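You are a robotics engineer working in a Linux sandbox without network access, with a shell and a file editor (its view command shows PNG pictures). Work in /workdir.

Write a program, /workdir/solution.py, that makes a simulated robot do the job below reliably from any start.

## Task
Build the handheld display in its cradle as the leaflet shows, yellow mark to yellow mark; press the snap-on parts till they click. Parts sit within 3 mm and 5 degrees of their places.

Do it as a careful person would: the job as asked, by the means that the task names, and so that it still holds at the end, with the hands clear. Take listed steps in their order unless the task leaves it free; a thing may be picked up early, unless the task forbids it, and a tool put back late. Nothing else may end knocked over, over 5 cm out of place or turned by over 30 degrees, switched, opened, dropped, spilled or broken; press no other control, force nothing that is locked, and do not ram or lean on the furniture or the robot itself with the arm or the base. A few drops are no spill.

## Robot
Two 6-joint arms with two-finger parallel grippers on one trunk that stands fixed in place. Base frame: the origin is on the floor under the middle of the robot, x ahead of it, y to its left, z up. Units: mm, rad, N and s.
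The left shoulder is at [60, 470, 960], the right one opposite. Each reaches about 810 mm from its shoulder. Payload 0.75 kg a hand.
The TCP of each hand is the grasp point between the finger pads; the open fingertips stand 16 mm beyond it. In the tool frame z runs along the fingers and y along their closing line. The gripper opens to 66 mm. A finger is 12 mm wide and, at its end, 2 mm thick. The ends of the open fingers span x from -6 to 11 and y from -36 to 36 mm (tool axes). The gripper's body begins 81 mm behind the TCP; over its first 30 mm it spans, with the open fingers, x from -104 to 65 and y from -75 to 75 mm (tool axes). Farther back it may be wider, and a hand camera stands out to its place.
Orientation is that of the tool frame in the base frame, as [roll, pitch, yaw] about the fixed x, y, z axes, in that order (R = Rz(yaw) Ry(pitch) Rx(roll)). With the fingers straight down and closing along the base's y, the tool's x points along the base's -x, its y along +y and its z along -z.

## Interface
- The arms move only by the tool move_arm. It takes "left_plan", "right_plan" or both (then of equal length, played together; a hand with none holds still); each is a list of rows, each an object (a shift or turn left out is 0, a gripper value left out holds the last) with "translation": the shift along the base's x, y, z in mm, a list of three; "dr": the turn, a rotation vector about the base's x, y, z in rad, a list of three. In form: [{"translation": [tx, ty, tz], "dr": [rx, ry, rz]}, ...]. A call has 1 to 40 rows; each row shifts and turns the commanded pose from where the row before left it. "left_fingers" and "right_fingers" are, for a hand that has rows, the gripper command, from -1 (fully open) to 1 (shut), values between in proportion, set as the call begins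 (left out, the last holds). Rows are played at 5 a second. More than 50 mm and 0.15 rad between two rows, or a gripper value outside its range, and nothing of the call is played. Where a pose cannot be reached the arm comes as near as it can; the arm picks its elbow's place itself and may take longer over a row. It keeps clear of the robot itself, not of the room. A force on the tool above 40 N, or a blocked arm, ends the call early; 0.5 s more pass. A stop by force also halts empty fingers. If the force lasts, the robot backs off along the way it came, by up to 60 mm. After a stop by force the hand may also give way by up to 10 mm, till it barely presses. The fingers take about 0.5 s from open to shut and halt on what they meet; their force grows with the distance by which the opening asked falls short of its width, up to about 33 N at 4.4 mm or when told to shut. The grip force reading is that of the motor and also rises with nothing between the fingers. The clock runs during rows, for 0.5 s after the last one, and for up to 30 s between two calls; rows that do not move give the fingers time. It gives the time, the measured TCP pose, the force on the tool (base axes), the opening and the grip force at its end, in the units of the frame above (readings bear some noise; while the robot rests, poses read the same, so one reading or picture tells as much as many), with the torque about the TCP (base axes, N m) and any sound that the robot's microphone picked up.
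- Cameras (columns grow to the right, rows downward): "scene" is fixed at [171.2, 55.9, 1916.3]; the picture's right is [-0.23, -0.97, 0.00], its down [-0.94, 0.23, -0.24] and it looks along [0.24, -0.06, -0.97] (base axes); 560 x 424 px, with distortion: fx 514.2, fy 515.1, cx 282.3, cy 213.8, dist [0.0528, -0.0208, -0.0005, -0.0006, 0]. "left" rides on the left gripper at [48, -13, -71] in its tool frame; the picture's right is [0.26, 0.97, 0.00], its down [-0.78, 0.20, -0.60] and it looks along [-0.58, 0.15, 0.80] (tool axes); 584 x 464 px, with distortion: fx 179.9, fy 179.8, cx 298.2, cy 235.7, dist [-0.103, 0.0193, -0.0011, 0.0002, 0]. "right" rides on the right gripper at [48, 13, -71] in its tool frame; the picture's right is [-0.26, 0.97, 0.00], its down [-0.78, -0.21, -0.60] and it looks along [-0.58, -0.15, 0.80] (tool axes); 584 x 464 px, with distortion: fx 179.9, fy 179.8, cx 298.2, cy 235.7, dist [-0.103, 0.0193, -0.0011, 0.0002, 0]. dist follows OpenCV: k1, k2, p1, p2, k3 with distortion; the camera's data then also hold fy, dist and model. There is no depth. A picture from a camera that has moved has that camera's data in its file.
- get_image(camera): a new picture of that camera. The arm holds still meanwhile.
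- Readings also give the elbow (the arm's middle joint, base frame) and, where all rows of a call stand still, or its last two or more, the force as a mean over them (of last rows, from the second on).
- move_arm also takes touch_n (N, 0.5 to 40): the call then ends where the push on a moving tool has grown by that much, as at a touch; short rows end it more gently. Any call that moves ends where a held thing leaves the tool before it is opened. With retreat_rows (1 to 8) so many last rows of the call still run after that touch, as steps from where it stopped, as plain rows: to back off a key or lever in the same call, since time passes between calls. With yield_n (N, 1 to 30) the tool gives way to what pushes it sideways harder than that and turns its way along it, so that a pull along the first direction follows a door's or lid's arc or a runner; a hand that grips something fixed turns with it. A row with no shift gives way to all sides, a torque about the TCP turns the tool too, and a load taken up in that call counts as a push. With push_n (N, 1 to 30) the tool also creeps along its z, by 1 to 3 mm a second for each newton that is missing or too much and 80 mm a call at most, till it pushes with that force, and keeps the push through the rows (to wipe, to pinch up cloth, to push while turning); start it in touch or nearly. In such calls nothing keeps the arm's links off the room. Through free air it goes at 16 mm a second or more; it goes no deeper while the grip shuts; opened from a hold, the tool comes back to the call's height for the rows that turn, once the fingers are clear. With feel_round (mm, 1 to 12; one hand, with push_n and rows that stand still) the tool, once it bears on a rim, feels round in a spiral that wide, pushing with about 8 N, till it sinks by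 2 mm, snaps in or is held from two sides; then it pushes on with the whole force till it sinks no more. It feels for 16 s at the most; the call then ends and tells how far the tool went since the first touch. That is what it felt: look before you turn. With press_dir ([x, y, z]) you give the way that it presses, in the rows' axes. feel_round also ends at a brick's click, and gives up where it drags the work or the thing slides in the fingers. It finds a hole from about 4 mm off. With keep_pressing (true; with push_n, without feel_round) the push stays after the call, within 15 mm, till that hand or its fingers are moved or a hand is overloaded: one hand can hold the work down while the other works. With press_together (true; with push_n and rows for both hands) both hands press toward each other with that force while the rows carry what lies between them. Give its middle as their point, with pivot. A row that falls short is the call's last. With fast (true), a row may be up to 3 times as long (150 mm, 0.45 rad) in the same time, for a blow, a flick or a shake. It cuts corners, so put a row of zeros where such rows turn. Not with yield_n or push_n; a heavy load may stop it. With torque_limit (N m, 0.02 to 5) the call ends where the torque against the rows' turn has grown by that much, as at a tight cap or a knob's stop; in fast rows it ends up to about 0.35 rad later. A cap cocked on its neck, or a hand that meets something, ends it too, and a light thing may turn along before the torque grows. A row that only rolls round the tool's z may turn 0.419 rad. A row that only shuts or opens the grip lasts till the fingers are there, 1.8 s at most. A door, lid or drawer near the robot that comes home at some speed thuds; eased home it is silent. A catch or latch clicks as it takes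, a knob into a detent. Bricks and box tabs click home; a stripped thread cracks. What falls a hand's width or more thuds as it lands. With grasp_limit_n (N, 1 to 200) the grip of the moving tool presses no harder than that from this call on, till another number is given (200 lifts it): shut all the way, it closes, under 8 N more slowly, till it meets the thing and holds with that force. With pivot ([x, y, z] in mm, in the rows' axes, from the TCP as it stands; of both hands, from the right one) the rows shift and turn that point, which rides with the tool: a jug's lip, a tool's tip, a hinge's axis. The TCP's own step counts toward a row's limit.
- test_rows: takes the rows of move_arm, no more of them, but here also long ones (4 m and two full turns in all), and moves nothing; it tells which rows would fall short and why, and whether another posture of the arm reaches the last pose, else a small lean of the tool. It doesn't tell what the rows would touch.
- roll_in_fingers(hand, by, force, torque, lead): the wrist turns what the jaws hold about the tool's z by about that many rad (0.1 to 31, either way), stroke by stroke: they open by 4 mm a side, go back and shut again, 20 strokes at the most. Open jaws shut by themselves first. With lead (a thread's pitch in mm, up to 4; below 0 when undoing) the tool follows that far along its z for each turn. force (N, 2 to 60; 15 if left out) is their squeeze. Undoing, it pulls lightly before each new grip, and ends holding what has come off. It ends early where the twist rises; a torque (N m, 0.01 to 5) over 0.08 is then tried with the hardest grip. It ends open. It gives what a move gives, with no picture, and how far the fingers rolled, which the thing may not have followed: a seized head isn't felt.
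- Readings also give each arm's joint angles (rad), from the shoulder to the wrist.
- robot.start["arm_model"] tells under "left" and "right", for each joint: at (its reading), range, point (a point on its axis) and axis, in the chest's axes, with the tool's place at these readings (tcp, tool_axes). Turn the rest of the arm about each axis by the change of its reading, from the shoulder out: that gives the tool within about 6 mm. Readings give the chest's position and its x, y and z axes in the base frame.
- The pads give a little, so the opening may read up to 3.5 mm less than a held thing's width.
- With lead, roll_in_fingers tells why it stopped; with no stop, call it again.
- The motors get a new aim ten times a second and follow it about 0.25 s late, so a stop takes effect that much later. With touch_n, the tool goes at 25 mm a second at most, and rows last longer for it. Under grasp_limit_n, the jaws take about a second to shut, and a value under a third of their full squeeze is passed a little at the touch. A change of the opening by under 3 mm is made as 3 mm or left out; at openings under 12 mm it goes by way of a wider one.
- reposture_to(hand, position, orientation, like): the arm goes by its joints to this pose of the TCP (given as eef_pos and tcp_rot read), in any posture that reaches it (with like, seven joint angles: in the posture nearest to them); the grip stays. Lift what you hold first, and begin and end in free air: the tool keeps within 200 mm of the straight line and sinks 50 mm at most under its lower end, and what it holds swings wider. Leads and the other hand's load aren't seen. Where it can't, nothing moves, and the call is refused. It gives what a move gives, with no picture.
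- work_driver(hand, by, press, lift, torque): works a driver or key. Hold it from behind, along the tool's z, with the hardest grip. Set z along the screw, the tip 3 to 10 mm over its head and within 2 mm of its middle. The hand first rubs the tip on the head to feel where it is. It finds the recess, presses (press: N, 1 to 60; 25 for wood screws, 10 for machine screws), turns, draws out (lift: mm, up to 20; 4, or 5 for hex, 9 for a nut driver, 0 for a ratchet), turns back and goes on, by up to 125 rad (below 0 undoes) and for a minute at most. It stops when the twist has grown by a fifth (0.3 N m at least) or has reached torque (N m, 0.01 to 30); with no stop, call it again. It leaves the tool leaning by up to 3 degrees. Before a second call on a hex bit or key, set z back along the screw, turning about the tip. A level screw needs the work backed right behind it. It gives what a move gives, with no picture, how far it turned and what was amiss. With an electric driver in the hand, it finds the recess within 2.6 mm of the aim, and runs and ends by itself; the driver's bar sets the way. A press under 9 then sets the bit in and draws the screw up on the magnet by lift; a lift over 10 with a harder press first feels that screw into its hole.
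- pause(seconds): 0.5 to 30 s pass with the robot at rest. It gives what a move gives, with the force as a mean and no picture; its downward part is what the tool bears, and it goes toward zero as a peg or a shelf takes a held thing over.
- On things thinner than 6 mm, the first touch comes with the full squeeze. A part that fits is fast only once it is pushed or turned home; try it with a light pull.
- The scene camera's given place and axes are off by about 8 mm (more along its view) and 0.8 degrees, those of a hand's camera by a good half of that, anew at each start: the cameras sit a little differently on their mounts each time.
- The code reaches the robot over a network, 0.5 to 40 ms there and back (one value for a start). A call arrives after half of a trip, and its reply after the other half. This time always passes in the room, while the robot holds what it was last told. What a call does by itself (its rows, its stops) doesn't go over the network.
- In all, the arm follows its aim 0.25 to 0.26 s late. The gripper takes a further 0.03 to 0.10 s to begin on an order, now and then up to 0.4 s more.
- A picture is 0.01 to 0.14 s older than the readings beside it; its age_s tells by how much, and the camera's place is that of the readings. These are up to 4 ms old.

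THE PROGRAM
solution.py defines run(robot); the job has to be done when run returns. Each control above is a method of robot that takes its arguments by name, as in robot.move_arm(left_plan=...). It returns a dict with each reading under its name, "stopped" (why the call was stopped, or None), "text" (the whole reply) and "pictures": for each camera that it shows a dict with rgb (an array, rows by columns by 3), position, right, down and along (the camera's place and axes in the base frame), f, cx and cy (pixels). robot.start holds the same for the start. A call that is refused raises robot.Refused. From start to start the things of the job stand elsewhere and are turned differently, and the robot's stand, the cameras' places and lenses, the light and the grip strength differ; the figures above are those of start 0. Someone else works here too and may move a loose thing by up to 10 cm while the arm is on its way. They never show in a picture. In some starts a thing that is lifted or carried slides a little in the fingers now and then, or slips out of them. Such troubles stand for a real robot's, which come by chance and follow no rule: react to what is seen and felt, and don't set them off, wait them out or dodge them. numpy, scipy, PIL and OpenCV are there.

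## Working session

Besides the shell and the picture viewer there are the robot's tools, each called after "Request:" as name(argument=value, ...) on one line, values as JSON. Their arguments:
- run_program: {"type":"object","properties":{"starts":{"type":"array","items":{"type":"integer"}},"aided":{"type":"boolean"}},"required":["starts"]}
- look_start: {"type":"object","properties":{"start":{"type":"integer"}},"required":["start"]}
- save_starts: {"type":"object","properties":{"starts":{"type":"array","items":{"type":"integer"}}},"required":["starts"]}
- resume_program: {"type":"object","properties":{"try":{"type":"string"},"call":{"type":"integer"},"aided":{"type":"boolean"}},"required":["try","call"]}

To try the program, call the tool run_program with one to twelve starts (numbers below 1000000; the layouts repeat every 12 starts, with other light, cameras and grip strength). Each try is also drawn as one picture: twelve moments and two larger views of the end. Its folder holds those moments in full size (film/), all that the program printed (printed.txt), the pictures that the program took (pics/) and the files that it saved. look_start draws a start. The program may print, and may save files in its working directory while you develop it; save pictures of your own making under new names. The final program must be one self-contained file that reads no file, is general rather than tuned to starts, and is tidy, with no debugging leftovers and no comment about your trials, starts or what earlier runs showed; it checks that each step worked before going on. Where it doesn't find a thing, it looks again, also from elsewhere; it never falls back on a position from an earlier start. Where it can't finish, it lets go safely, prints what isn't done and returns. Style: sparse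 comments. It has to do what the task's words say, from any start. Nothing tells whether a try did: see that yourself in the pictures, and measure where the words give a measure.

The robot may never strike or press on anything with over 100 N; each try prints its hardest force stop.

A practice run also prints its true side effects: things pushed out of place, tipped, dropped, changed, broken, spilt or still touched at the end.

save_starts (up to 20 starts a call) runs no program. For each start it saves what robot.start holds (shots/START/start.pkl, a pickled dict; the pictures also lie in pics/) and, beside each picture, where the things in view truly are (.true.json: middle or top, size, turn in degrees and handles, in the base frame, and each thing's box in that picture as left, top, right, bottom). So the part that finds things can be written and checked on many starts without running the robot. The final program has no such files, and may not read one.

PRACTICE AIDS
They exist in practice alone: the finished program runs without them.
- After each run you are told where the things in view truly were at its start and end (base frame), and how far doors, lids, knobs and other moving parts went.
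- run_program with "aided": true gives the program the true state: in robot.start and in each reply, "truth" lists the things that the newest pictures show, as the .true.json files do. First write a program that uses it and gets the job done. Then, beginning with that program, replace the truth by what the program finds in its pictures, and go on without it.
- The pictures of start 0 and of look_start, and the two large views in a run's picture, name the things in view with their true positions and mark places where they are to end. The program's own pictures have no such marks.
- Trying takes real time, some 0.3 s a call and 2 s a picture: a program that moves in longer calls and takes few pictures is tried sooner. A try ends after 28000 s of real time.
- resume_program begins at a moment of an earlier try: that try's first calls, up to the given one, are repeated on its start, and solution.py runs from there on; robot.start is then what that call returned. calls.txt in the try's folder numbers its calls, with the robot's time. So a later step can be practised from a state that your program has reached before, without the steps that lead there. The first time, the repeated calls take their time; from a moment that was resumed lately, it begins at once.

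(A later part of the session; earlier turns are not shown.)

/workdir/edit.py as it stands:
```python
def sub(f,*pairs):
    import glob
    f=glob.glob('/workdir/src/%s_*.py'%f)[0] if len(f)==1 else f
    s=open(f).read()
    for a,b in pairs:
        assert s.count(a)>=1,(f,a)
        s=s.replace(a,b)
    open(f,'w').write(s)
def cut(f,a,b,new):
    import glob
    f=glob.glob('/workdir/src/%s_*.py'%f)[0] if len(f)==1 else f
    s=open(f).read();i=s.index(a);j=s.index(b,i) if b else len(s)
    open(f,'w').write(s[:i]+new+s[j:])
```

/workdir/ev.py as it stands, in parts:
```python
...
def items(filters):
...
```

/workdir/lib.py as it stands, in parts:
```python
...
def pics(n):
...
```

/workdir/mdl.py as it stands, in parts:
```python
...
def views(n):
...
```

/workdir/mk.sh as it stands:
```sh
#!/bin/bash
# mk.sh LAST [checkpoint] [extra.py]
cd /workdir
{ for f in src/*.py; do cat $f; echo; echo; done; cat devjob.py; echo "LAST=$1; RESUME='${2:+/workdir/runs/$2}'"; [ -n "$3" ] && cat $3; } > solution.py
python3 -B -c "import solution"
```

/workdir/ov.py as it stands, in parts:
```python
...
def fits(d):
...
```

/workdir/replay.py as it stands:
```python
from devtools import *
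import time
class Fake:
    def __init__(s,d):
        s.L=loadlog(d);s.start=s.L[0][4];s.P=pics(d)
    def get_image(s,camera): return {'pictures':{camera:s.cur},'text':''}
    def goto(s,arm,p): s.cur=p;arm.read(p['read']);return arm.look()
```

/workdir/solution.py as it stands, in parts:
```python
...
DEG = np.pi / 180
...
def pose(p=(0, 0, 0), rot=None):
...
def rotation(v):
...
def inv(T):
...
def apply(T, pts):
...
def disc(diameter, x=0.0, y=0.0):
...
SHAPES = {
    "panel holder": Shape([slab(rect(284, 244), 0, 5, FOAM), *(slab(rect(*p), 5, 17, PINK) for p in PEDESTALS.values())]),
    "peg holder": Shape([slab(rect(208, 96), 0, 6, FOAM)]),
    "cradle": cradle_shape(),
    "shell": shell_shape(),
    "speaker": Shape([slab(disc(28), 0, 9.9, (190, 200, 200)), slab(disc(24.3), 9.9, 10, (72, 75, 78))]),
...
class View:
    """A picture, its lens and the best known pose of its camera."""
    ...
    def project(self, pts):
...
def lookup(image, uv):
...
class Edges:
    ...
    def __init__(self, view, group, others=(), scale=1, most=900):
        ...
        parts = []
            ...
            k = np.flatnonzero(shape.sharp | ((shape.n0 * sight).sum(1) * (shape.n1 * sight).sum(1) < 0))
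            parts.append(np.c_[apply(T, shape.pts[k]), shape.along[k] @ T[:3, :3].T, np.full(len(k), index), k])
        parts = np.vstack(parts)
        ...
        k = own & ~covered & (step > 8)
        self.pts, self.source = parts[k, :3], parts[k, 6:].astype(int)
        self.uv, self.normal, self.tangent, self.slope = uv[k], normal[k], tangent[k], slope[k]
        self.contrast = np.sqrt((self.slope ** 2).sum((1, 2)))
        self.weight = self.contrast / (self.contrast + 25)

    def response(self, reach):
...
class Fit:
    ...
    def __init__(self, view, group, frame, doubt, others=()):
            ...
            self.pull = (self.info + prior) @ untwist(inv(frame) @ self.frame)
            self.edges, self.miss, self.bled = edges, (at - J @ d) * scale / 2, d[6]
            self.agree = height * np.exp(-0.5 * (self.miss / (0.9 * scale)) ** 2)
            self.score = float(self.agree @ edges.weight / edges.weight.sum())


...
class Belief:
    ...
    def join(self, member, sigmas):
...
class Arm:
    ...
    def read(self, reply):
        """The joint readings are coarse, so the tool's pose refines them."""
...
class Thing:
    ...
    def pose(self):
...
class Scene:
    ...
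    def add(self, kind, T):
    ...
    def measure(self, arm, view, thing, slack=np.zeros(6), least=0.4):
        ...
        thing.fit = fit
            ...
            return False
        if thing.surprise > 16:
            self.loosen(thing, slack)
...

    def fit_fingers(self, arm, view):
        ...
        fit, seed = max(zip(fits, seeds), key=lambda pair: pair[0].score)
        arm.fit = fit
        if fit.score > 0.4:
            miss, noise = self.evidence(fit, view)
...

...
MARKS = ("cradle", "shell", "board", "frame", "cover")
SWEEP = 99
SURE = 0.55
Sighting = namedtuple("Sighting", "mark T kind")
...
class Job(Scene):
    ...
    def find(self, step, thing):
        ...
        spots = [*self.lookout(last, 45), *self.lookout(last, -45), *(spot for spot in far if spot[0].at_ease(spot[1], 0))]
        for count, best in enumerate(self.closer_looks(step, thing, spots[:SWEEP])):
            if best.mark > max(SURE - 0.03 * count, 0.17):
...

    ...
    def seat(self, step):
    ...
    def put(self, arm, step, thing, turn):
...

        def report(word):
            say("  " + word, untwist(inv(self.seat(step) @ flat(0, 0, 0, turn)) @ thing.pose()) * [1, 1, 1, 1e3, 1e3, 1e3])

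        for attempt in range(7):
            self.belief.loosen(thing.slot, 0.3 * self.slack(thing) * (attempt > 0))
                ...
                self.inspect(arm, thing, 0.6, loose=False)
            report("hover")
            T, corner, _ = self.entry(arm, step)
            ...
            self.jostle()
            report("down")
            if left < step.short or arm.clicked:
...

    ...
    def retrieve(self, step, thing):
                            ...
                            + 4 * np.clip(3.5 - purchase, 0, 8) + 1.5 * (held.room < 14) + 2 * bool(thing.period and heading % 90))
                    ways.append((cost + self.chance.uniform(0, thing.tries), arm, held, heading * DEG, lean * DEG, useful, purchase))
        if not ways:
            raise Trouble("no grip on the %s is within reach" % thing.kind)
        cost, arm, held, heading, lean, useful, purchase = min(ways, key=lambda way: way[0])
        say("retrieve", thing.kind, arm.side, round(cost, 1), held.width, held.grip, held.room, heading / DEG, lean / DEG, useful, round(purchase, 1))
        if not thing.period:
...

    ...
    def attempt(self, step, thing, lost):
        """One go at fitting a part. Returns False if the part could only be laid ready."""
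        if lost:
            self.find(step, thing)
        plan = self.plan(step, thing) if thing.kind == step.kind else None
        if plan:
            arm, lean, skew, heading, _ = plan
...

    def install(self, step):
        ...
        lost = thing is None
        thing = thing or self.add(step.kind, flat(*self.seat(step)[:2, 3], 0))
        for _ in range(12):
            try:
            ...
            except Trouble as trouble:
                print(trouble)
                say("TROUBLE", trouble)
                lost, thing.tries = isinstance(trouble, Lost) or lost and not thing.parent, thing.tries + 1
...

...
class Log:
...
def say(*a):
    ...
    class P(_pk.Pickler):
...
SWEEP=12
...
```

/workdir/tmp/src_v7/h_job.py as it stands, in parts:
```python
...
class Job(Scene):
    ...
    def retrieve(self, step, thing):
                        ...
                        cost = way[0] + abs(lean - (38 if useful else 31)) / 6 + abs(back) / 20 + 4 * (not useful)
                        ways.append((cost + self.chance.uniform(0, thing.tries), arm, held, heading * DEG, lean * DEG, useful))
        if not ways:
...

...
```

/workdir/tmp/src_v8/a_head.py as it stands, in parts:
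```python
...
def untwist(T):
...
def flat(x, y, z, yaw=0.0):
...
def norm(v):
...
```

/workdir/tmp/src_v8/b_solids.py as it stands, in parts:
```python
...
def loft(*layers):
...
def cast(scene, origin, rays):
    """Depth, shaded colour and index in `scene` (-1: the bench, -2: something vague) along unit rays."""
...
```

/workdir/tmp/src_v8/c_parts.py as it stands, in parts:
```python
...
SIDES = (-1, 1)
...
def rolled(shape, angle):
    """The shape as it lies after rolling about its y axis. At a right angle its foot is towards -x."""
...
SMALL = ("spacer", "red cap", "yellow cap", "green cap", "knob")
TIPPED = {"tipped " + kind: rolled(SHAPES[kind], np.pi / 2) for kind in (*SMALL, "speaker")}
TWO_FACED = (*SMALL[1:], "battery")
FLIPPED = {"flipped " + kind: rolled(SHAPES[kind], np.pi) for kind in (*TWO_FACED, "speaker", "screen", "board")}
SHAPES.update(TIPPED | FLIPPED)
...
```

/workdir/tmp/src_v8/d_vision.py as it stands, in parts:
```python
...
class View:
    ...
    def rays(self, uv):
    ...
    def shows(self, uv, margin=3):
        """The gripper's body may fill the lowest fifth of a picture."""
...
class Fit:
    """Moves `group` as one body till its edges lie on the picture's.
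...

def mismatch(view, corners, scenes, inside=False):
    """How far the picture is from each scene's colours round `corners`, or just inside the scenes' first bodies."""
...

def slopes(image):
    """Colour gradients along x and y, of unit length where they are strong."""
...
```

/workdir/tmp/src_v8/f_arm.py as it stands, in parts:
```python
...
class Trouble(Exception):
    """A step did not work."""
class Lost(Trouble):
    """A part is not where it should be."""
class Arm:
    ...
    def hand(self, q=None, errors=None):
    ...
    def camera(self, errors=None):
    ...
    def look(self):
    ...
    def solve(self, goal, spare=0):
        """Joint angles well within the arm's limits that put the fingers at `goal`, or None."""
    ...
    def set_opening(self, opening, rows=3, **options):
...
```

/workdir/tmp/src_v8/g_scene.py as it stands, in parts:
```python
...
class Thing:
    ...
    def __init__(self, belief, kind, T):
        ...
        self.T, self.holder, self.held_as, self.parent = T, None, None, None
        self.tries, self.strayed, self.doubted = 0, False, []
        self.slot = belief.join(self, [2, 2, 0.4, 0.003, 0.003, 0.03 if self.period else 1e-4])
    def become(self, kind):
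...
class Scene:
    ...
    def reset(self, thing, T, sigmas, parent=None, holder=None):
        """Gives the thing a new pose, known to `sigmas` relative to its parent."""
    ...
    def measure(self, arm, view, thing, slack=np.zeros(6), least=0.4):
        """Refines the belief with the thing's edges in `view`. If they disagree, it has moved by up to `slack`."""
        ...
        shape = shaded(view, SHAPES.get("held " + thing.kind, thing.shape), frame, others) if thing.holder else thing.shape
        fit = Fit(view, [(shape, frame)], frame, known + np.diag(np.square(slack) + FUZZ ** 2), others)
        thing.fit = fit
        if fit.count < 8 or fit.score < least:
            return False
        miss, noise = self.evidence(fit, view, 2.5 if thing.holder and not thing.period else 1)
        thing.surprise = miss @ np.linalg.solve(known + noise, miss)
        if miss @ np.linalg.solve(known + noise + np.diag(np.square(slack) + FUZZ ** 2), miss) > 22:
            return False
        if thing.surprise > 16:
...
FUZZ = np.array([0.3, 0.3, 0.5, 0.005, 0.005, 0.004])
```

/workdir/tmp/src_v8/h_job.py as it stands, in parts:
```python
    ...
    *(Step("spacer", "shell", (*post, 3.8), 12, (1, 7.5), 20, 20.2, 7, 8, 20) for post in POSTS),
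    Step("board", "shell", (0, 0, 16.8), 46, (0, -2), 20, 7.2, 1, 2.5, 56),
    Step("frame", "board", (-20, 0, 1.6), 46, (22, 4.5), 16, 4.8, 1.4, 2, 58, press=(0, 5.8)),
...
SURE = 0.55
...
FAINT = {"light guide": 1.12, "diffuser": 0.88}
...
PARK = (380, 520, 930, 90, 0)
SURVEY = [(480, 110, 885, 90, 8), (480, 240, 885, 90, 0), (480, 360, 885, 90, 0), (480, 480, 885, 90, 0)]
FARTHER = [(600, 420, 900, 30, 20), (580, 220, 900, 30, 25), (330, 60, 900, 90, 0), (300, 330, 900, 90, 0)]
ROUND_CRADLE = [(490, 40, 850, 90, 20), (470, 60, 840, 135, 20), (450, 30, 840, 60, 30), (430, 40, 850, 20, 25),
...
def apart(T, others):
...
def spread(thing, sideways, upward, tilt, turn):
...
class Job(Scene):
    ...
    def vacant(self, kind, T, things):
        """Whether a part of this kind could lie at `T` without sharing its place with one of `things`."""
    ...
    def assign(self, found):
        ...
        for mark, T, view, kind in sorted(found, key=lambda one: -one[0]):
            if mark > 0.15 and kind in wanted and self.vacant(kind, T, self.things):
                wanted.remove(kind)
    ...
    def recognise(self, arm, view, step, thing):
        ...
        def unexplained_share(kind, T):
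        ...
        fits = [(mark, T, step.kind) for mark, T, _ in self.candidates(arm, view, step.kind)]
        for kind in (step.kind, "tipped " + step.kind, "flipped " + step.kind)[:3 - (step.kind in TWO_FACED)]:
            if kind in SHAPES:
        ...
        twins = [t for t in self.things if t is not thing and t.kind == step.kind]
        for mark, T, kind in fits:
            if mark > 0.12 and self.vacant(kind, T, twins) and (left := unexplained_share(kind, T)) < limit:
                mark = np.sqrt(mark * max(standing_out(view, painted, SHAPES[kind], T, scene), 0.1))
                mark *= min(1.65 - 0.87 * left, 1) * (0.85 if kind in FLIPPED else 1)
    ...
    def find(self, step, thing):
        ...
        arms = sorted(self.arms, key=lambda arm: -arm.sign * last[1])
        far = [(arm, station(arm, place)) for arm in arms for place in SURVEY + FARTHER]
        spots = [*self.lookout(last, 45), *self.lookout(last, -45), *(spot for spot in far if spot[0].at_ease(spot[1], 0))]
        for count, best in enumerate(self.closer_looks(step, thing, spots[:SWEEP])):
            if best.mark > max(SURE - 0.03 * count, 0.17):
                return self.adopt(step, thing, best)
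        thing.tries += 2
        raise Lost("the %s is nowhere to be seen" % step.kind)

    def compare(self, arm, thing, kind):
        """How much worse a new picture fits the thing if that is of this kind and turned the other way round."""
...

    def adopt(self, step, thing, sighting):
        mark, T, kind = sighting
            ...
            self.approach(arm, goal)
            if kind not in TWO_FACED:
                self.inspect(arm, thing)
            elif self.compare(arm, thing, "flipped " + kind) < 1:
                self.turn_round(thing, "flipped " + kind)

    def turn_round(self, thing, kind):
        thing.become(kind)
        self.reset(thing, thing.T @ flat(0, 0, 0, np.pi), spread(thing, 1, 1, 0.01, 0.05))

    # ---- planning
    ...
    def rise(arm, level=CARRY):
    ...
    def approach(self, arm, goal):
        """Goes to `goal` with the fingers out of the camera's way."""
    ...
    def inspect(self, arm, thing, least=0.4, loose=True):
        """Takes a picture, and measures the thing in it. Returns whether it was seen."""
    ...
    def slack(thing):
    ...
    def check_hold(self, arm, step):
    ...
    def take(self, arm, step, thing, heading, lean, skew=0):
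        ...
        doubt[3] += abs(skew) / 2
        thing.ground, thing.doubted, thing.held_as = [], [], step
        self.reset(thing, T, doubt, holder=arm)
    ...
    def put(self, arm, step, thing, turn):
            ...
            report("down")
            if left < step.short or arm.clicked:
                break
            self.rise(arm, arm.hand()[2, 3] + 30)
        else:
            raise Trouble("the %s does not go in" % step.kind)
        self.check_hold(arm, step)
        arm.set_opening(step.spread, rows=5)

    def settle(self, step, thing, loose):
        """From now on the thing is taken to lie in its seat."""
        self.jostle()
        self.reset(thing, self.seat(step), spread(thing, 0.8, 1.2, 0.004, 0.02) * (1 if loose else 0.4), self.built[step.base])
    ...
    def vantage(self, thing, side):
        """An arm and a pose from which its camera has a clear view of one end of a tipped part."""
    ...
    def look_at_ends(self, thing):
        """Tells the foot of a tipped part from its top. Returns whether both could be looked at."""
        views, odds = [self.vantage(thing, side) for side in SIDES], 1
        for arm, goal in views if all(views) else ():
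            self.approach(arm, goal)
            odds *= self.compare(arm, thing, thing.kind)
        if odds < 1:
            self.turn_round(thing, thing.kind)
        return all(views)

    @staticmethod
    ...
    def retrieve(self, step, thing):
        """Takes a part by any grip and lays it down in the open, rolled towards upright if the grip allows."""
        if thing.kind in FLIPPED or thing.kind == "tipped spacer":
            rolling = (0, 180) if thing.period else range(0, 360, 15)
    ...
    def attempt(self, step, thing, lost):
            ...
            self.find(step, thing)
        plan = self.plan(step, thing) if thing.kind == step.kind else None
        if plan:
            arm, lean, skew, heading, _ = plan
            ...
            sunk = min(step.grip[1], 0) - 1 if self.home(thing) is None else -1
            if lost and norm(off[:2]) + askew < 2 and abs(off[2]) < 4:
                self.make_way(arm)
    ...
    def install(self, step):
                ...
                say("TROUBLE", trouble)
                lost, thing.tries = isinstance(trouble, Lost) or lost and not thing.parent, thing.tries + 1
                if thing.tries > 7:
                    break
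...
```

```bash
cd /workdir && python3 -B show.py 040_start156 880 925 'see (cradle|shell)' cover | cut -c1-220; python3 -B show.py 040_start158 950 1075 'see (cradle|shell)|nudge' board | cut -c1-220
```

```text
880 nudge [-0.1 -0.1 0.8] F [-5.8 -2.6 3. ]   >> cover 475 -222 751 y-102 t0
881 nudge [0.3 -0.1 0.1] F [-5.1 -1.5 2.5] 
882 gripped 57.3 22.9 [-6.6 -1.5 4. ]   >> cover 477 -222 751 y-102 t0
887 see board OK 0.49 n72 s1 [-0.1 -0.3 0.1 0.9 0. -1.3]   >> cover 379 -4 822 y-90 t0
887 see frame NO 0.00 n0 s0 [0. 0. 0. 0. 0. 0.] 
887 see cover OK 0.76 n382 s0 [-0.1 -0.1 0.1 -0.4 1.8 3.1] 
891 DROPPED cover [499.4 -20.1 837. ] [500.4 -20.3 825.3]   >> cover 455 -5 775 y-79 t44
891 TROUBLE harness drop 
898 see board OK 0.53 n283 s7 [-0.2 -0.8 -0.2 0.5 1.1 -6.5] 
898 see frame NO 0.00 n0 s0 [0. 0. 0. 0. 0. 0.] 
898 sight [(0.69, [463.0, -8.0, 767.0], 'cover'), (0.69, [463.0, -8.0, 767.0], 'cover'), (0.69, [463.0, -8.0, 767.0], 'cover')] 
902 see board NO 0.16 n129 s0 [-0.2 -0.2 0. -0.4 0.1 1. ] 
902 see frame NO 0.00 n0 s0 [0. 0. 0. 0. 0. 0.] 
902 sight [(0.7, [463.0, -8.0, 767.0], 'cover'), (0.7, [463.0, -8.0, 767.0], 'cover'), (0.7, [463.0, -8.0, 767.0], 'cover')] 
902 adopt cover 0.7 [463.4 -7.6 766.6] -77 43 
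903 see board NO 0.12 n13 s0 [-0. 0.4 0. 0. 0.1 -7.6] 
903 see frame NO 0.00 n0 s0 [0. 0. 0. 0. 0. 0.] 
903 see cover OK 0.73 n314 s2 [0.1 3. 1. 3.1 2.1 -3.1] 
903 cover right [21. 0. 180. 180.] 
904 TROUBLE a pose is out of reach 
909 see board OK 0.46 n219 s4 [-0.1 -0.6 -0.1 1.5 0.2 -3.5] 
909 see frame NO 0.00 n0 s0 [0. 0. 0. 0. 0. 0.] 
909 sight [(0.69, [463.0, -8.0, 767.0], 'cover'), (0.69, [463.0, -8.0, 767.0], 'cover'), (0.69, [463.0, -8.0, 767.0], 'cover')] 
913 see board NO 0.17 n130 s0 [-0.2 0. 0. -0.3 -0.1 0.6] 
913 see frame NO 0.00 n0 s0 [0. 0. 0. 0. 0. 0.] 
913 sight [(0.69, [464.0, -8.0, 767.0], 'cover'), (0.69, [464.0, -8.0, 767.0], 'cover'), (0.69, [464.0, -8.0, 767.0], 'cover')] 
913 adopt cover 0.69 [463.5 -7.6 766.6] -77 43 
914 see board OK 0.57 n21 s9 [1.4 0. -0.7 0.7 -4. 4.6] 
914 see frame NO 0.00 n0 s0 [0. 0. 0. 0. 0. 0.] 
914 see cover OK 0.73 n317 s3 [-0.4 3.3 1.5 6.2 1.7 -3.1] 
914 cover right [21. 0. 180. 180.] 
915 TROUBLE a pose is out of reach 
919 see board OK 0.43 n215 s4 [-0.1 -0.6 -0.2 1.4 -0.3 -3.3] 
919 see frame NO 0.00 n0 s0 [0. 0. 0. 0. 0. 0.] 
919 sight [(0.69, [463.0, -8.0, 766.0], 'cover'), (0.69, [463.0, -8.0, 767.0], 'cover'), (0.69, [463.0, -8.0, 766.0], 'cover')] 
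922 see board NO 0.16 n129 s0 [-0.3 -0.1 0.1 -0.3 0.3 0.6] 
922 see frame NO 0.00 n0 s0 [0. 0. 0. 0. 0. 0.] 
922 sight [(0.68, [463.0, -8.0, 767.0], 'cover'), (0.68, [463.0, -8.0, 766.0], 'cover'), (0.68, [463.0, -8.0, 766.0], 'cover')] 
922 adopt cover 0.68 [463.3 -7.6 766.5] -77 43 
923 see board OK 0.77 n23 s4 [0.5 -0.5 -0.3 -1. -1.4 1.4] 
923 see frame NO 0.00 n0 s0 [0. 0. 0. 0. 0. 0.] 
923 see cover OK 0.73 n318 s0 [0.9 -0.2 0.5 0.6 -0.6 1.1] 
923 cover right [21. 0. 180. 180.] 
924 TROUBLE a pose is out of reach 
950 TEXT ['heard: thud']   >> board 348 564 754 y-98 t0
953 sight [] 
958 see panel holder OK 0.65 n373 s4 [1. -0.3 0. 0.3 -1.2 -8.3] 
958 sight [] 
963 see panel holder OK 0.68 n311 s1 [-0.1 -0. -0.2 -0.2 -2.5 -0.9] 
963 sight [(0.38, [343.0, 565.0, 741.0], 'board'), (0.37, [344.0, 564.0, 742.0], 'board'), (0.37, [344.0, 564.0, 741.0], 'board')] 
967 sight [(0.6, [342.0, 566.0, 739.0], 'board'), (0.6, [342.0, 566.0, 739.0], 'board'), (0.6, [342.0, 566.0, 739.0], 'board')] 
967 adopt board 0.6 [342.3 566. 739.2] -98 0 
971 see board OK 0.77 n500 s0 [-0.2 0.1 0.2 3.3 2.2 0.4] 
971 retrieve board left 9.2 40 (np.float64(-27.0), 3.5) 14 0.0 32.0 False 8.5 
973 STOP stopped in row 10 (left hand): the arm was blocked; the commanded pose is now the measured one 
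973 TROUBLE the left arm met something 
979 sight [(0.66, [342.0, 566.0, 739.0], 'board'), (0.65, [342.0, 566.0, 739.0], 'board'), (0.33, [342.0, 566.0, 739.0], 'board')] 
983 sight [(0.61, [342.0, 566.0, 739.0], 'board'), (0.61, [342.0, 566.0, 739.0], 'board'), (0.61, [342.0, 566.0, 739.0], 'board')] 
983 adopt board 0.61 [342.3 566. 739.1] -98 0 
987 see board OK 0.76 n518 s0 [-0.1 0. 0.2 1.7 -0.9 -0.6] 
987 retrieve board left 9.0 40 (np.float64(-27.0), 3.5) 14 0.0 38.0 False 8.5 
989 STOP stopped in row 10 (left hand): the force on the tool passed its limit at 44 N (the readings are from after the 
989 TROUBLE the left arm met something 
995 sight [(0.65, [342.0, 566.0, 739.0], 'board'), (0.65, [342.0, 566.0, 739.0], 'board'), (0.65, [342.0, 566.0, 739.0], 'board')] 
999 sight [(0.6, [342.0, 566.0, 739.0], 'board'), (0.6, [342.0, 566.0, 739.0], 'board'), (0.6, [342.0, 566.0, 739.0], 'board')] 
999 adopt board 0.6 [342.3 565.9 739.2] -98 0 
1000 see board OK 0.77 n530 s2 [-2.4 1.7 1.5 6. 5.1 -0.4] 
1000 retrieve board left 9.0 40 (np.float64(-27.0), 3.5) 14 0.0 38.0 False 8.5 
1002 STOP stopped in row 10 (left hand): the arm was blocked (hand on something outside); the commanded pose is now the 
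1002 TROUBLE the left arm met something 
1008 sight [(0.65, [342.0, 566.0, 739.0], 'board'), (0.65, [342.0, 566.0, 739.0], 'board'), (0.65, [342.0, 566.0, 739.0], 'board')] 
1011 sight [(0.61, [342.0, 565.0, 739.0], 'board'), (0.61, [342.0, 565.0, 739.0], 'board'), (0.61, [342.0, 565.0, 739.0], 'board')] 
1011 adopt board 0.61 [341.8 565.4 739.1] -98 0 
1015 see board OK 0.77 n534 s0 [-0.2 -0. 0.2 -2. 0. -0.5] 
1015 retrieve board left 8.9 40 (np.float64(-27.0), 3.5) 14 0.0 32.0 False 8.5 
1017 STOP stopped in row 7 (left hand): the force on the tool passed its limit at 40 N (the readings are from after the 
1017 TROUBLE the left arm met something 
1023 sight [(0.65, [342.0, 566.0, 739.0], 'board'), (0.65, [342.0, 566.0, 739.0], 'board'), (0.65, [342.0, 566.0, 739.0], 'board')] 
1026 sight [(0.62, [342.0, 566.0, 739.0], 'board'), (0.62, [342.0, 566.0, 739.0], 'board'), (0.62, [342.0, 566.0, 739.0], 'board')] 
1026 adopt board 0.62 [341.9 565.6 739.1] -98 0 
1027 see board OK 0.76 n533 s0 [0.1 -0.6 0.2 0.3 2.6 -3.1] 
1027 retrieve board left 11.0 40 (np.float64(27.0), 3.5) 6 180.0 32.0 False 8.5 
1033 see board OK 0.76 n602 s2 [-0.8 0.1 -0.3 -0.1 -5.6 4.5] 
1036 see board OK 0.76 n543 s1 [0. -0.2 -0.5 1.4 -2.4 0.8] 
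1042 gripped 42.1 18.7 [-4.5 1. 5.4]   >> board 347 563 754 y-99 t0
1043 put down [404.9 316.2 774.8] [-0.2 0.5 -0.8]   >> board 353 561 837 y-99 t2
1061 see panel holder NO 0.31 n390 s0 [-0.3 -2.1 -0.1 0.7 0.7 -0.9]   >> board 400 345 771 y-74 t0
1061 sight [(0.7, [396.0, 348.0, 757.0], 'board'), (0.69, [396.0, 348.0, 757.0], 'board'), (0.69, [396.0, 348.0, 757.0], 'board')] 
1065 see panel holder NO 0.30 n312 s0 [0.1 -1.8 -0.4 2.3 -0. -4.2] 
1065 sight [(0.68, [396.0, 348.0, 757.0], 'board'), (0.68, [396.0, 348.0, 757.0], 'board'), (0.68, [396.0, 348.0, 757.0], 'board')] 
1065 adopt board 0.68 [395.6 348.4 756.9] -73 0 
1066 see board OK 0.78 n608 s2 [1.9 1.9 2.3 4.4 -5.2 -3.1] 
1066 board left [30. 0. 0. 0.] 
1071 see board OK 0.78 n637 s25 [-1.4 -1.8 -1.8 -1.5 4.8 3.4] 
1074 see board OK 0.75 n620 s1 [0.1 -0.1 -0.7 -1.1 1.7 -1.9] 
```

```bash
cd /workdir && cat > t71.py <<'E'
from ov import *
import re
from solution import *
def dimple(view, face):
    spots = np.array([(x, y, 0) for x, y in product(np.arange(-1.5, 1.6, 0.5), repeat=2)])
    pts = spots[:, None] + np.array([(0, 0, 0), *((*p, 0) for p in disc(8))])
    grey = lookup(view.rgb, view.project(apply(face, pts))).sum(2) + 15
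    return (grey[:, 0] / np.percentile(grey[:, 1:], 20, axis=1)).min()
for r in ('157','159','160','161','162','163'):
    d='runs/040_start'+r;F=fits(d);P={p['n']:p for p in pics(d)}
    for l in open(d+'/say.txt'):
        if ' compare ' in l and 'battery' not in l:
            n=int(l.split()[0]);e=[e for e in F if e[0]==n and ('cap' in e[2] or 'knob' in e[2])][-1];v=View(P[n]);v.T=e[6];sh=SHAPES[e[2]]
            side=np.sign(apply(inv(e[7]),v.T[:3,3])[0])
            face=pose((side*sh.high[0],0,sh.face/2),rotation((0,np.pi/2,0))) if 'tipped' in e[2] else pose((0,0,sh.face))
            print(r,l.strip(),e[3],'%.2f'%dimple(v,e[7]@face))
E
python3 -B t71.py
```

```text
157 1436   compare tipped yellow cap tipped yellow cap 0.88 True 1.09
157 1442   compare tipped yellow cap tipped yellow cap 0.85 True 0.50
157 1495   compare tipped yellow cap tipped yellow cap 0.85 True 1.15
157 1502   compare tipped yellow cap tipped yellow cap 0.81 True 0.39
157 1545   compare yellow cap flipped yellow cap 5.64 True 1.01
159 1704   compare tipped knob tipped knob 1.04 True 0.97
159 1709   compare tipped knob tipped knob 0.98 True 0.33
159 1795   compare knob flipped knob 0.6 True 0.07
159 1889   compare knob flipped knob 1.15 False 1.16
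159 1984   compare tipped knob tipped knob 1.04 True 0.70
159 1991   compare tipped knob tipped knob 0.97 True 0.96
159 2081   compare knob flipped knob 1.26 True 1.05
160 1883   compare tipped red cap tipped red cap 0.87 True 1.02
160 1890   compare tipped red cap tipped red cap 0.83 True 0.38
160 1933   compare red cap flipped red cap 2.84 True 1.05
160 2219   compare knob flipped knob 1.66 True 1.01
161 1743   compare red cap flipped red cap 3.21 True 1.02
161 1783   compare red cap flipped red cap 3.26 True 1.00
162 1001   compare tipped red cap tipped red cap 0.97 True 0.54
162 1009   compare tipped red cap tipped red cap 0.84 True 0.91
162 1054   compare red cap flipped red cap 0.58 True 0.23
162 1104   compare tipped red cap tipped red cap 0.94 True 0.42
162 1112   compare tipped red cap tipped red cap 0.85 True 1.01
162 1159   compare red cap flipped red cap 0.54 True 0.22
162 1209   compare tipped red cap tipped red cap 0.77 True 1.11
162 1217   compare tipped red cap tipped red cap 0.81 True 0.42
162 1263   compare red cap flipped red cap 4.41 True 1.00
162 1284   compare red cap flipped red cap 3.29 True 1.03
162 1468   compare green cap flipped green cap 3.69 True 1.03
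162 1659   compare knob flipped knob 2.14 True 1.00
163 1151   compare red cap flipped red cap 7.26 True 0.98
```

```bash
cd /workdir && cat > e3.py <<'E'
from edit import *
sub('c',('''TWO_FACED = (*SMALL[1:], "battery")
FLIPPED = {"flipped " + kind: rolled(SHAPES[kind], np.pi) for kind in (*TWO_FACED, "speaker", "screen", "board")}''',
'''BORED = SMALL[1:]
FLIPPED = {"flipped " + kind: rolled(SHAPES[kind], np.pi) for kind in (*BORED, "speaker", "screen", "board")}'''))
cut('d','def mismatch(','def slopes(','''def mismatch(view, corners, scenes):
    """How far the picture is from each scene's colours round `corners`."""
    uv = view.project(corners)
    uv = np.stack(np.meshgrid(*np.linspace(uv.min(0) - 4, uv.max(0) + 4, 60).T), -1).reshape(-1, 2)
    on = view.shows(uv)
    seen, misses = lookup(view.rgb, uv)[on], []
    for scene in scenes:
        expected = cast(scene, view.T[:3, 3], view.rays(uv))[1]
        expected = cv2.GaussianBlur(expected.reshape(60, 60, 3), (0, 0), 1.0).reshape(-1, 3)[on]
        gain = np.clip((seen * expected).sum(0) / ((expected ** 2).sum(0) + 1), 0.5, 2.2)
        misses.append(np.abs(seen - gain * expected).sum() / (on.sum() + 1))
    return np.array(misses) + 1


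def dimple(view, face):
    """How bright the middle of a small round face is, as a share of a ring round it."""
    spots = np.array(list(product(np.arange(-1.5, 1.6, 0.5), np.arange(-1.5, 1.6, 0.5), [0])))
    grey = lookup(view.rgb, view.project(apply(face, spots[:, None] + loft(([(0, 0), *disc(8)], 0))))).sum(2) + 15
    return (grey[:, 0] / np.percentile(grey[:, 1:], 20, axis=1)).min()


''')
sub('g',('''        fit = Fit(view, [(shape, frame)], frame, known + np.diag(np.square(slack) + FUZZ ** 2), others)
        thing.fit = fit
''','''        doubt = known + np.diag(np.square(slack) + FUZZ ** 2)
        fit, offset = Fit(view, [(shape, frame)], frame, doubt, others), np.zeros(6)
        if slack[0] > 3 and fit.score < 0.8:
            # The edge of a shadow can pass for the thing's own.
            narrow = np.diag([0.45, 0.45, 1, 1, 1, 0.3])
            for seed in [fit.frame @ flat(*d, 0) for d in 6 * np.r_[np.eye(2), -np.eye(2)]]:
                rival = Fit(view, [(shape, seed)], seed, narrow @ doubt @ narrow, others)
                if rival.score > fit.score + 0.02:
                    fit, offset = rival, untwist(inv(frame) @ seed)
        thing.fit = fit
'''),('''        thing.surprise = miss @ np.linalg.solve(known + noise, miss)
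        if miss @ np.linalg.solve(known + noise + np.diag(np.square(slack) + FUZZ ** 2), miss) > 22:
''','''        miss += offset
        thing.surprise = miss @ np.linalg.solve(known + noise, miss)
        if miss @ np.linalg.solve(doubt + noise, miss) > 22:
'''),('self.tries, self.strayed, self.doubted = 0, False, []','self.tries, self.strayed, self.stuck, self.doubted = 0, False, False, []'))
sub('h',('(0, -2), 20, 7.2, 1, 2.5, 56)','(0, -2), 20, 7.2, 2.5, 1.8, 56)'),
('''SURVEY = [(480, 110, 885, 90, 8), (480, 240, 885, 90, 0), (480, 360, 885, 90, 0), (480, 480, 885, 90, 0)]
FARTHER = [(600, 420, 900, 30, 20), (580, 220, 900, 30, 25), (330, 60, 900, 90, 0), (300, 330, 900, 90, 0)]''',
'''SURVEY = [(480, 110, 885, 90, 8), (480, 240, 885, 90, 0), (590, 250, 885, 45, 25), (600, 400, 885, 45, 20),
          (480, 360, 885, 90, 0), (480, 480, 885, 90, 0)]
NEARER = [(300, 330, 900, 90, 0), (330, 60, 900, 90, 0)]'''),('SURVEY + FARTHER','SURVEY + NEARER'),
('if mark > 0.15 and kind in wanted','if mark > 0.24 and kind in wanted'),
('(step.kind in TWO_FACED)','(step.kind in BORED)'),
('''        for mark, T, kind in fits:
            if mark > 0.12 and self.vacant(kind, T, twins) and (left := unexplained_share(kind, T)) < limit:
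''','''        sheets = [t.T for t in self.things if t is not thing and not t.parent and {t.kind, step.kind} <= set(FAINT)]
        for mark, T, kind in fits:
            if mark > 0.12 and self.vacant(kind, T, twins) and apart(T, sheets) and (left := unexplained_share(kind, T)) < limit:
'''),
('''            if best.mark > max(SURE - 0.03 * count, 0.17):
                return self.adopt(step, thing, best)
        thing.tries += 2
        raise Lost("the %s is nowhere to be seen" % step.kind)
''','''            likely = best.mark and not thing.doubted and norm(best.T[:2, 3] - last[:2]) < 150
            if best.mark > max(SURE - 0.04 * count * likely, 0.27):
                break
        if best.mark < 0.17:
            thing.tries += 2
            raise Lost("the %s is nowhere to be seen" % step.kind)
        self.adopt(step, thing, best)
'''),
('''            if kind not in TWO_FACED:
                self.inspect(arm, thing)
            elif self.compare(arm, thing, "flipped " + kind) < 1:
                self.turn_round(thing, "flipped " + kind)

    def turn_round(self, thing, kind):
        thing.become(kind)
        self.reset(thing, thing.T @ flat(0, 0, 0, np.pi), spread(thing, 1, 1, 0.01, 0.05))
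''','''            if kind not in BORED:
                self.inspect(arm, thing)
            elif self.shade(arm, thing, pose((0, 0, thing.shape.face))) < 0.6:
                thing.become("flipped " + kind)
'''),
('''        views, odds = [self.vantage(thing, side) for side in SIDES], 1
        for arm, goal in views if all(views) else ():
            self.approach(arm, goal)
            odds *= self.compare(arm, thing, thing.kind)
        if odds < 1:
            self.turn_round(thing, thing.kind)
        return all(views)
''','''        views, shades = {side: self.vantage(thing, side) for side in SIDES}, {side: 0.82 for side in SIDES}
        for side, view in views.items():
            if view:
                self.approach(*view)
                end = pose((side * thing.shape.high[0], 0, thing.shape.face / 2), rotation((0, np.pi / 2, 0)))
                shades[side] = self.shade(view[0], thing, end)
        if shades[1] < shades[-1]:
            self.reset(thing, thing.T @ flat(0, 0, 0, np.pi), spread(thing, 1, 1, 0.01, 0.05))
        return any(views.values())
'''),('"""Tells the foot of a tipped part from its top. Returns whether both could be looked at."""','"""Tells the foot of a tipped part, which has a bore, from its top. Returns whether either could be looked at."""'),
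('''thing.kind in FLIPPED or thing.kind == "tipped spacer":''','''thing.kind in (*FLIPPED, "tipped spacer", "tipped speaker"):'''),
('''            if left < step.short or arm.clicked:
                break
            self.rise(arm, arm.hand()[2, 3] + 30)
        else:
            raise Trouble("the %s does not go in" % step.kind)
        self.check_hold(arm, step)
        arm.set_opening(step.spread, rows=5)
''','''            if left < step.short or arm.clicked:
                self.check_hold(arm, step)
                arm.set_opening(step.spread, rows=5)
                if arm.clicked or arm.opening > step.spread - 4:
                    return
                # The fingers are caught within a rim, and would lift that part out.
                arm.set_opening(0, rows=10, grasp_limit_n=step.squeeze)
                step = step._replace(leave=step.leave + 1.5)
            self.rise(arm, arm.hand()[2, 3] + 30)
        raise Trouble("the %s does not go in" % step.kind)
'''),
('''if thing.kind == step.kind else None
        if plan:''','''if thing.kind == step.kind and not thing.stuck else None
        if plan:'''),
('if lost and norm(off[:2]) + askew < 2 and abs(off[2]) < 4:','if lost and norm(off[:2]) + askew < (7 if step.tilt else 2) and abs(off[2]) < (8 if step.tilt else 4):'),
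('''                lost, thing.tries = isinstance(trouble, Lost) or lost and not thing.parent, thing.tries + 1
''','''                thing.stuck = thing.strayed and not (isinstance(trouble, Lost) or thing.parent or thing.holder)
                lost, thing.tries = isinstance(trouble, Lost) or lost and not thing.parent, thing.tries + 1
'''),
('thing.ground, thing.doubted, thing.held_as = [], [], step','thing.ground, thing.doubted, thing.held_as, thing.stuck = [], [], step, False'),
)
cut('h','    def compare(','    def adopt(','''    def shade(self, arm, thing, face):
        """How dark the middle of one of the thing's faces is in a new picture."""
        view = arm.look()
        self.measure(arm, view, thing, self.slack(thing))
        view.T = arm.camera()
        say("  shade", thing.kind, round(dimple(view, thing.T @ face), 2))
        return dimple(view, thing.T @ face)

''')
E
python3 e3.py && ./mk.sh 18 && grep -n "TWO_FACED\|turn_round\|compare" src/*.py
```

```text
(no output)
```

```bash
cd /workdir && cat > e4.py <<'E'
from edit import *
sub('h',('thing.stuck = thing.strayed and not (isinstance(trouble, Lost) or thing.parent or thing.holder)','thing.stuck = thing.strayed and not (isinstance(trouble, Lost) or thing.parent or thing.holder or thing.stuck)'),
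('''        thing = thing or self.add(step.kind, flat(*self.seat(step)[:2, 3], 0))
''','''        if lost:
            thing = self.add(step.kind, flat(*self.seat(step)[:2, 3], 0))
            thing.doubted.append(thing.T)
'''),
('SWEEP = 99\n',''),('spots[:SWEEP]','spots'),
('''        def report(word):
            say("  " + word, untwist(inv(self.seat(step) @ flat(0, 0, 0, turn)) @ thing.pose()) * [1, 1, 1, 1e3, 1e3, 1e3])

''',''),
('report("hover")','say("  hover", untwist(inv(self.seat(step) @ flat(0, 0, 0, turn)) @ thing.pose()) * [1, 1, 1, 1e3, 1e3, 1e3])'),
('report("down")','say("  down", untwist(inv(self.seat(step) @ flat(0, 0, 0, turn)) @ thing.pose()) * [1, 1, 1, 1e3, 1e3, 1e3])'),
('lean * DEG, useful, purchase))','lean * DEG, useful))'),
('cost, arm, held, heading, lean, useful, purchase = min(ways, key=lambda way: way[0])','arm, held, heading, lean, useful = min(ways, key=lambda way: way[0])[1:]'),
('round(cost, 1), held.width, held.grip, held.room, heading / DEG, lean / DEG, useful, round(purchase, 1))','held.width, held.grip, held.room, heading / DEG, lean / DEG, useful)'),
('                print(trouble)\n',''),
)
sub('g',('        thing.fit = fit\n','        thing.fit = fit  #D\n'),('        arm.fit = fit\n',''),
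('''        thing.surprise = miss @ np.linalg.solve(known + noise, miss)
''','''        thing.surprise = miss @ np.linalg.solve(known + noise, miss)  #D
'''),('if thing.surprise > 16:','if miss @ np.linalg.solve(known + noise, miss) > 16:'))
sub('d',('''            self.edges, self.miss, self.bled = edges, (at - J @ d) * scale / 2, d[6]
            self.agree = height * np.exp(-0.5 * (self.miss / (0.9 * scale)) ** 2)
            self.score = float(self.agree @ edges.weight / edges.weight.sum())
''','''            self.edges, agreement = edges, height * np.exp(-0.5 * ((at - J @ d) / 1.8) ** 2)
            self.agree = agreement  #D
            self.score = float(agreement @ edges.weight / edges.weight.sum())
'''),
('''np.full(len(k), index), k])''','''np.full(len(k), index)])'''),
('''        self.pts, self.source = parts[k, :3], parts[k, 6:].astype(int)
        self.uv, self.normal, self.tangent, self.slope = uv[k], normal[k], tangent[k], slope[k]
        self.contrast = np.sqrt((self.slope ** 2).sum((1, 2)))
        self.weight = self.contrast / (self.contrast + 25)
''','''        self.pts, self.uv, self.normal, self.tangent, self.slope = parts[k, :3], uv[k], normal[k], tangent[k], slope[k]
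        contrast = np.sqrt((self.slope ** 2).sum((1, 2)))
        self.weight = contrast / (contrast + 25)
'''))
E
python3 e4.py; cat > fin.py <<'E'
# fin.py : the finished program from src/
import glob,re
t='\n\n'.join(open(f).read().rstrip('\n')+'\n' for f in sorted(glob.glob('/workdir/src/*.py')))
t=''.join(l for l in t.splitlines(True) if not l.lstrip().startswith('say(') and not l.rstrip().endswith('#D'))
assert 'say(' not in t
compile(t,'s','exec');open('/workdir/solution.py','w').write(t);print(t.count('\n'),'lines')
E
python3 fin.py; python3 -m pyflakes solution.py 2>&1 | head; grep -n "\.source\|\.contrast\|\.miss\b" src/*.py; ./mk.sh 18; python3 -B ev.py 160:6 160:7 160:8 157:8 157:9 157:10 2>&1 | tail -30
```

```text
1968 lines
python3.13: No module named pyflakes
157:830:screen 15s t90 | c-9 0.10 fli x 0.07 fli[518, 267, 757] x 0.07 fli[505, 69, 764] x 0.07 fli[505, 69, 764]
157:835:screen 18s t90 | x 0.13 scr[506, 54, 763] x 0.12 fli[505, 53, 763] x 0.12 scr[506, 55, 763] x 0.12 fli[504, 53, 763]
157:840:screen 14s t90 | c-12 0.24 fli
157:844:screen 13s t90 | c-10 0.13 fli x 0.12 fli[508, 233, 756] x 0.12 fli[508, 231, 756] x 0.11 fli[508, 231, 756]
157:848:screen 15s t90 | x 0.11 scr[532, 278, 755] x 0.10 fli[518, 234, 754] c-11 0.08 fli x 0.08 fli[518, 234, 754]
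157:853:screen 17s t90 | c-12 0.17 fli x 0.16 fli[498, 220, 753] x 0.16 fli[498, 220, 753] x 0.15 fli[498, 220, 752]
157:858:screen 18s t90 | x 0.16 scr[566, 400, 752] x 0.15 fli[569, 389, 754] x 0.15 fli[567, 400, 752] x 0.15 fli[569, 389, 754]
160:60:shell 10s t0 | T+0 0.66
160:86:shell 10s t0 | T+0 0.70 x 0.25 she[384, -97, 740] x 0.23 she[383, -95, 741]
160:683:light_guide 5s t10 | x 0.29 lig[718, 132, 746] T-3 0.28 x 0.21 lig[719, -4, 744] x 0.19 lig[479, -5, 776]
160:687:light_guide 5s t10 | T+0 0.34 x 0.32 lig[488, 23, 780] x 0.31 lig[488, 23, 779] x 0.20 lig[481, -5, 777]
160:693:light_guide 5s t10 | x 0.18 lig[477, 3, 781] x 0.17 lig[477, 3, 780] x 0.12 lig[466, 5, 757] x 0.10 lig[736, -10, 741]
160:698:light_guide 4s t10 | x 0.33 lig[552, 288, 756] x 0.28 lig[553, 289, 757] T+1 0.25 x 0.16 lig[724, 132, 741]
160:702:light_guide 4s t10 | x 0.21 lig[642, 282, 756] x 0.15 lig[635, 291, 758] x 0.14 lig[635, 291, 757] x 0.13 lig[635, 291, 757]
160:717:light_guide 5s t10 | x 0.30 lig[642, 282, 755] x 0.28 lig[641, 282, 755] x 0.15 lig[633, 305, 768] x 0.14 lig[634, 292, 759]
160:721:light_guide 3s unseen | x 0.18 lig[728, 146, 740] x 0.13 lig[636, 282, 757] x 0.12 lig[645, 291, 757] x 0.12 lig[636, 290, 757]
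```

```bash
cd /workdir && ./mk.sh 18
```

```text
(no output)
```

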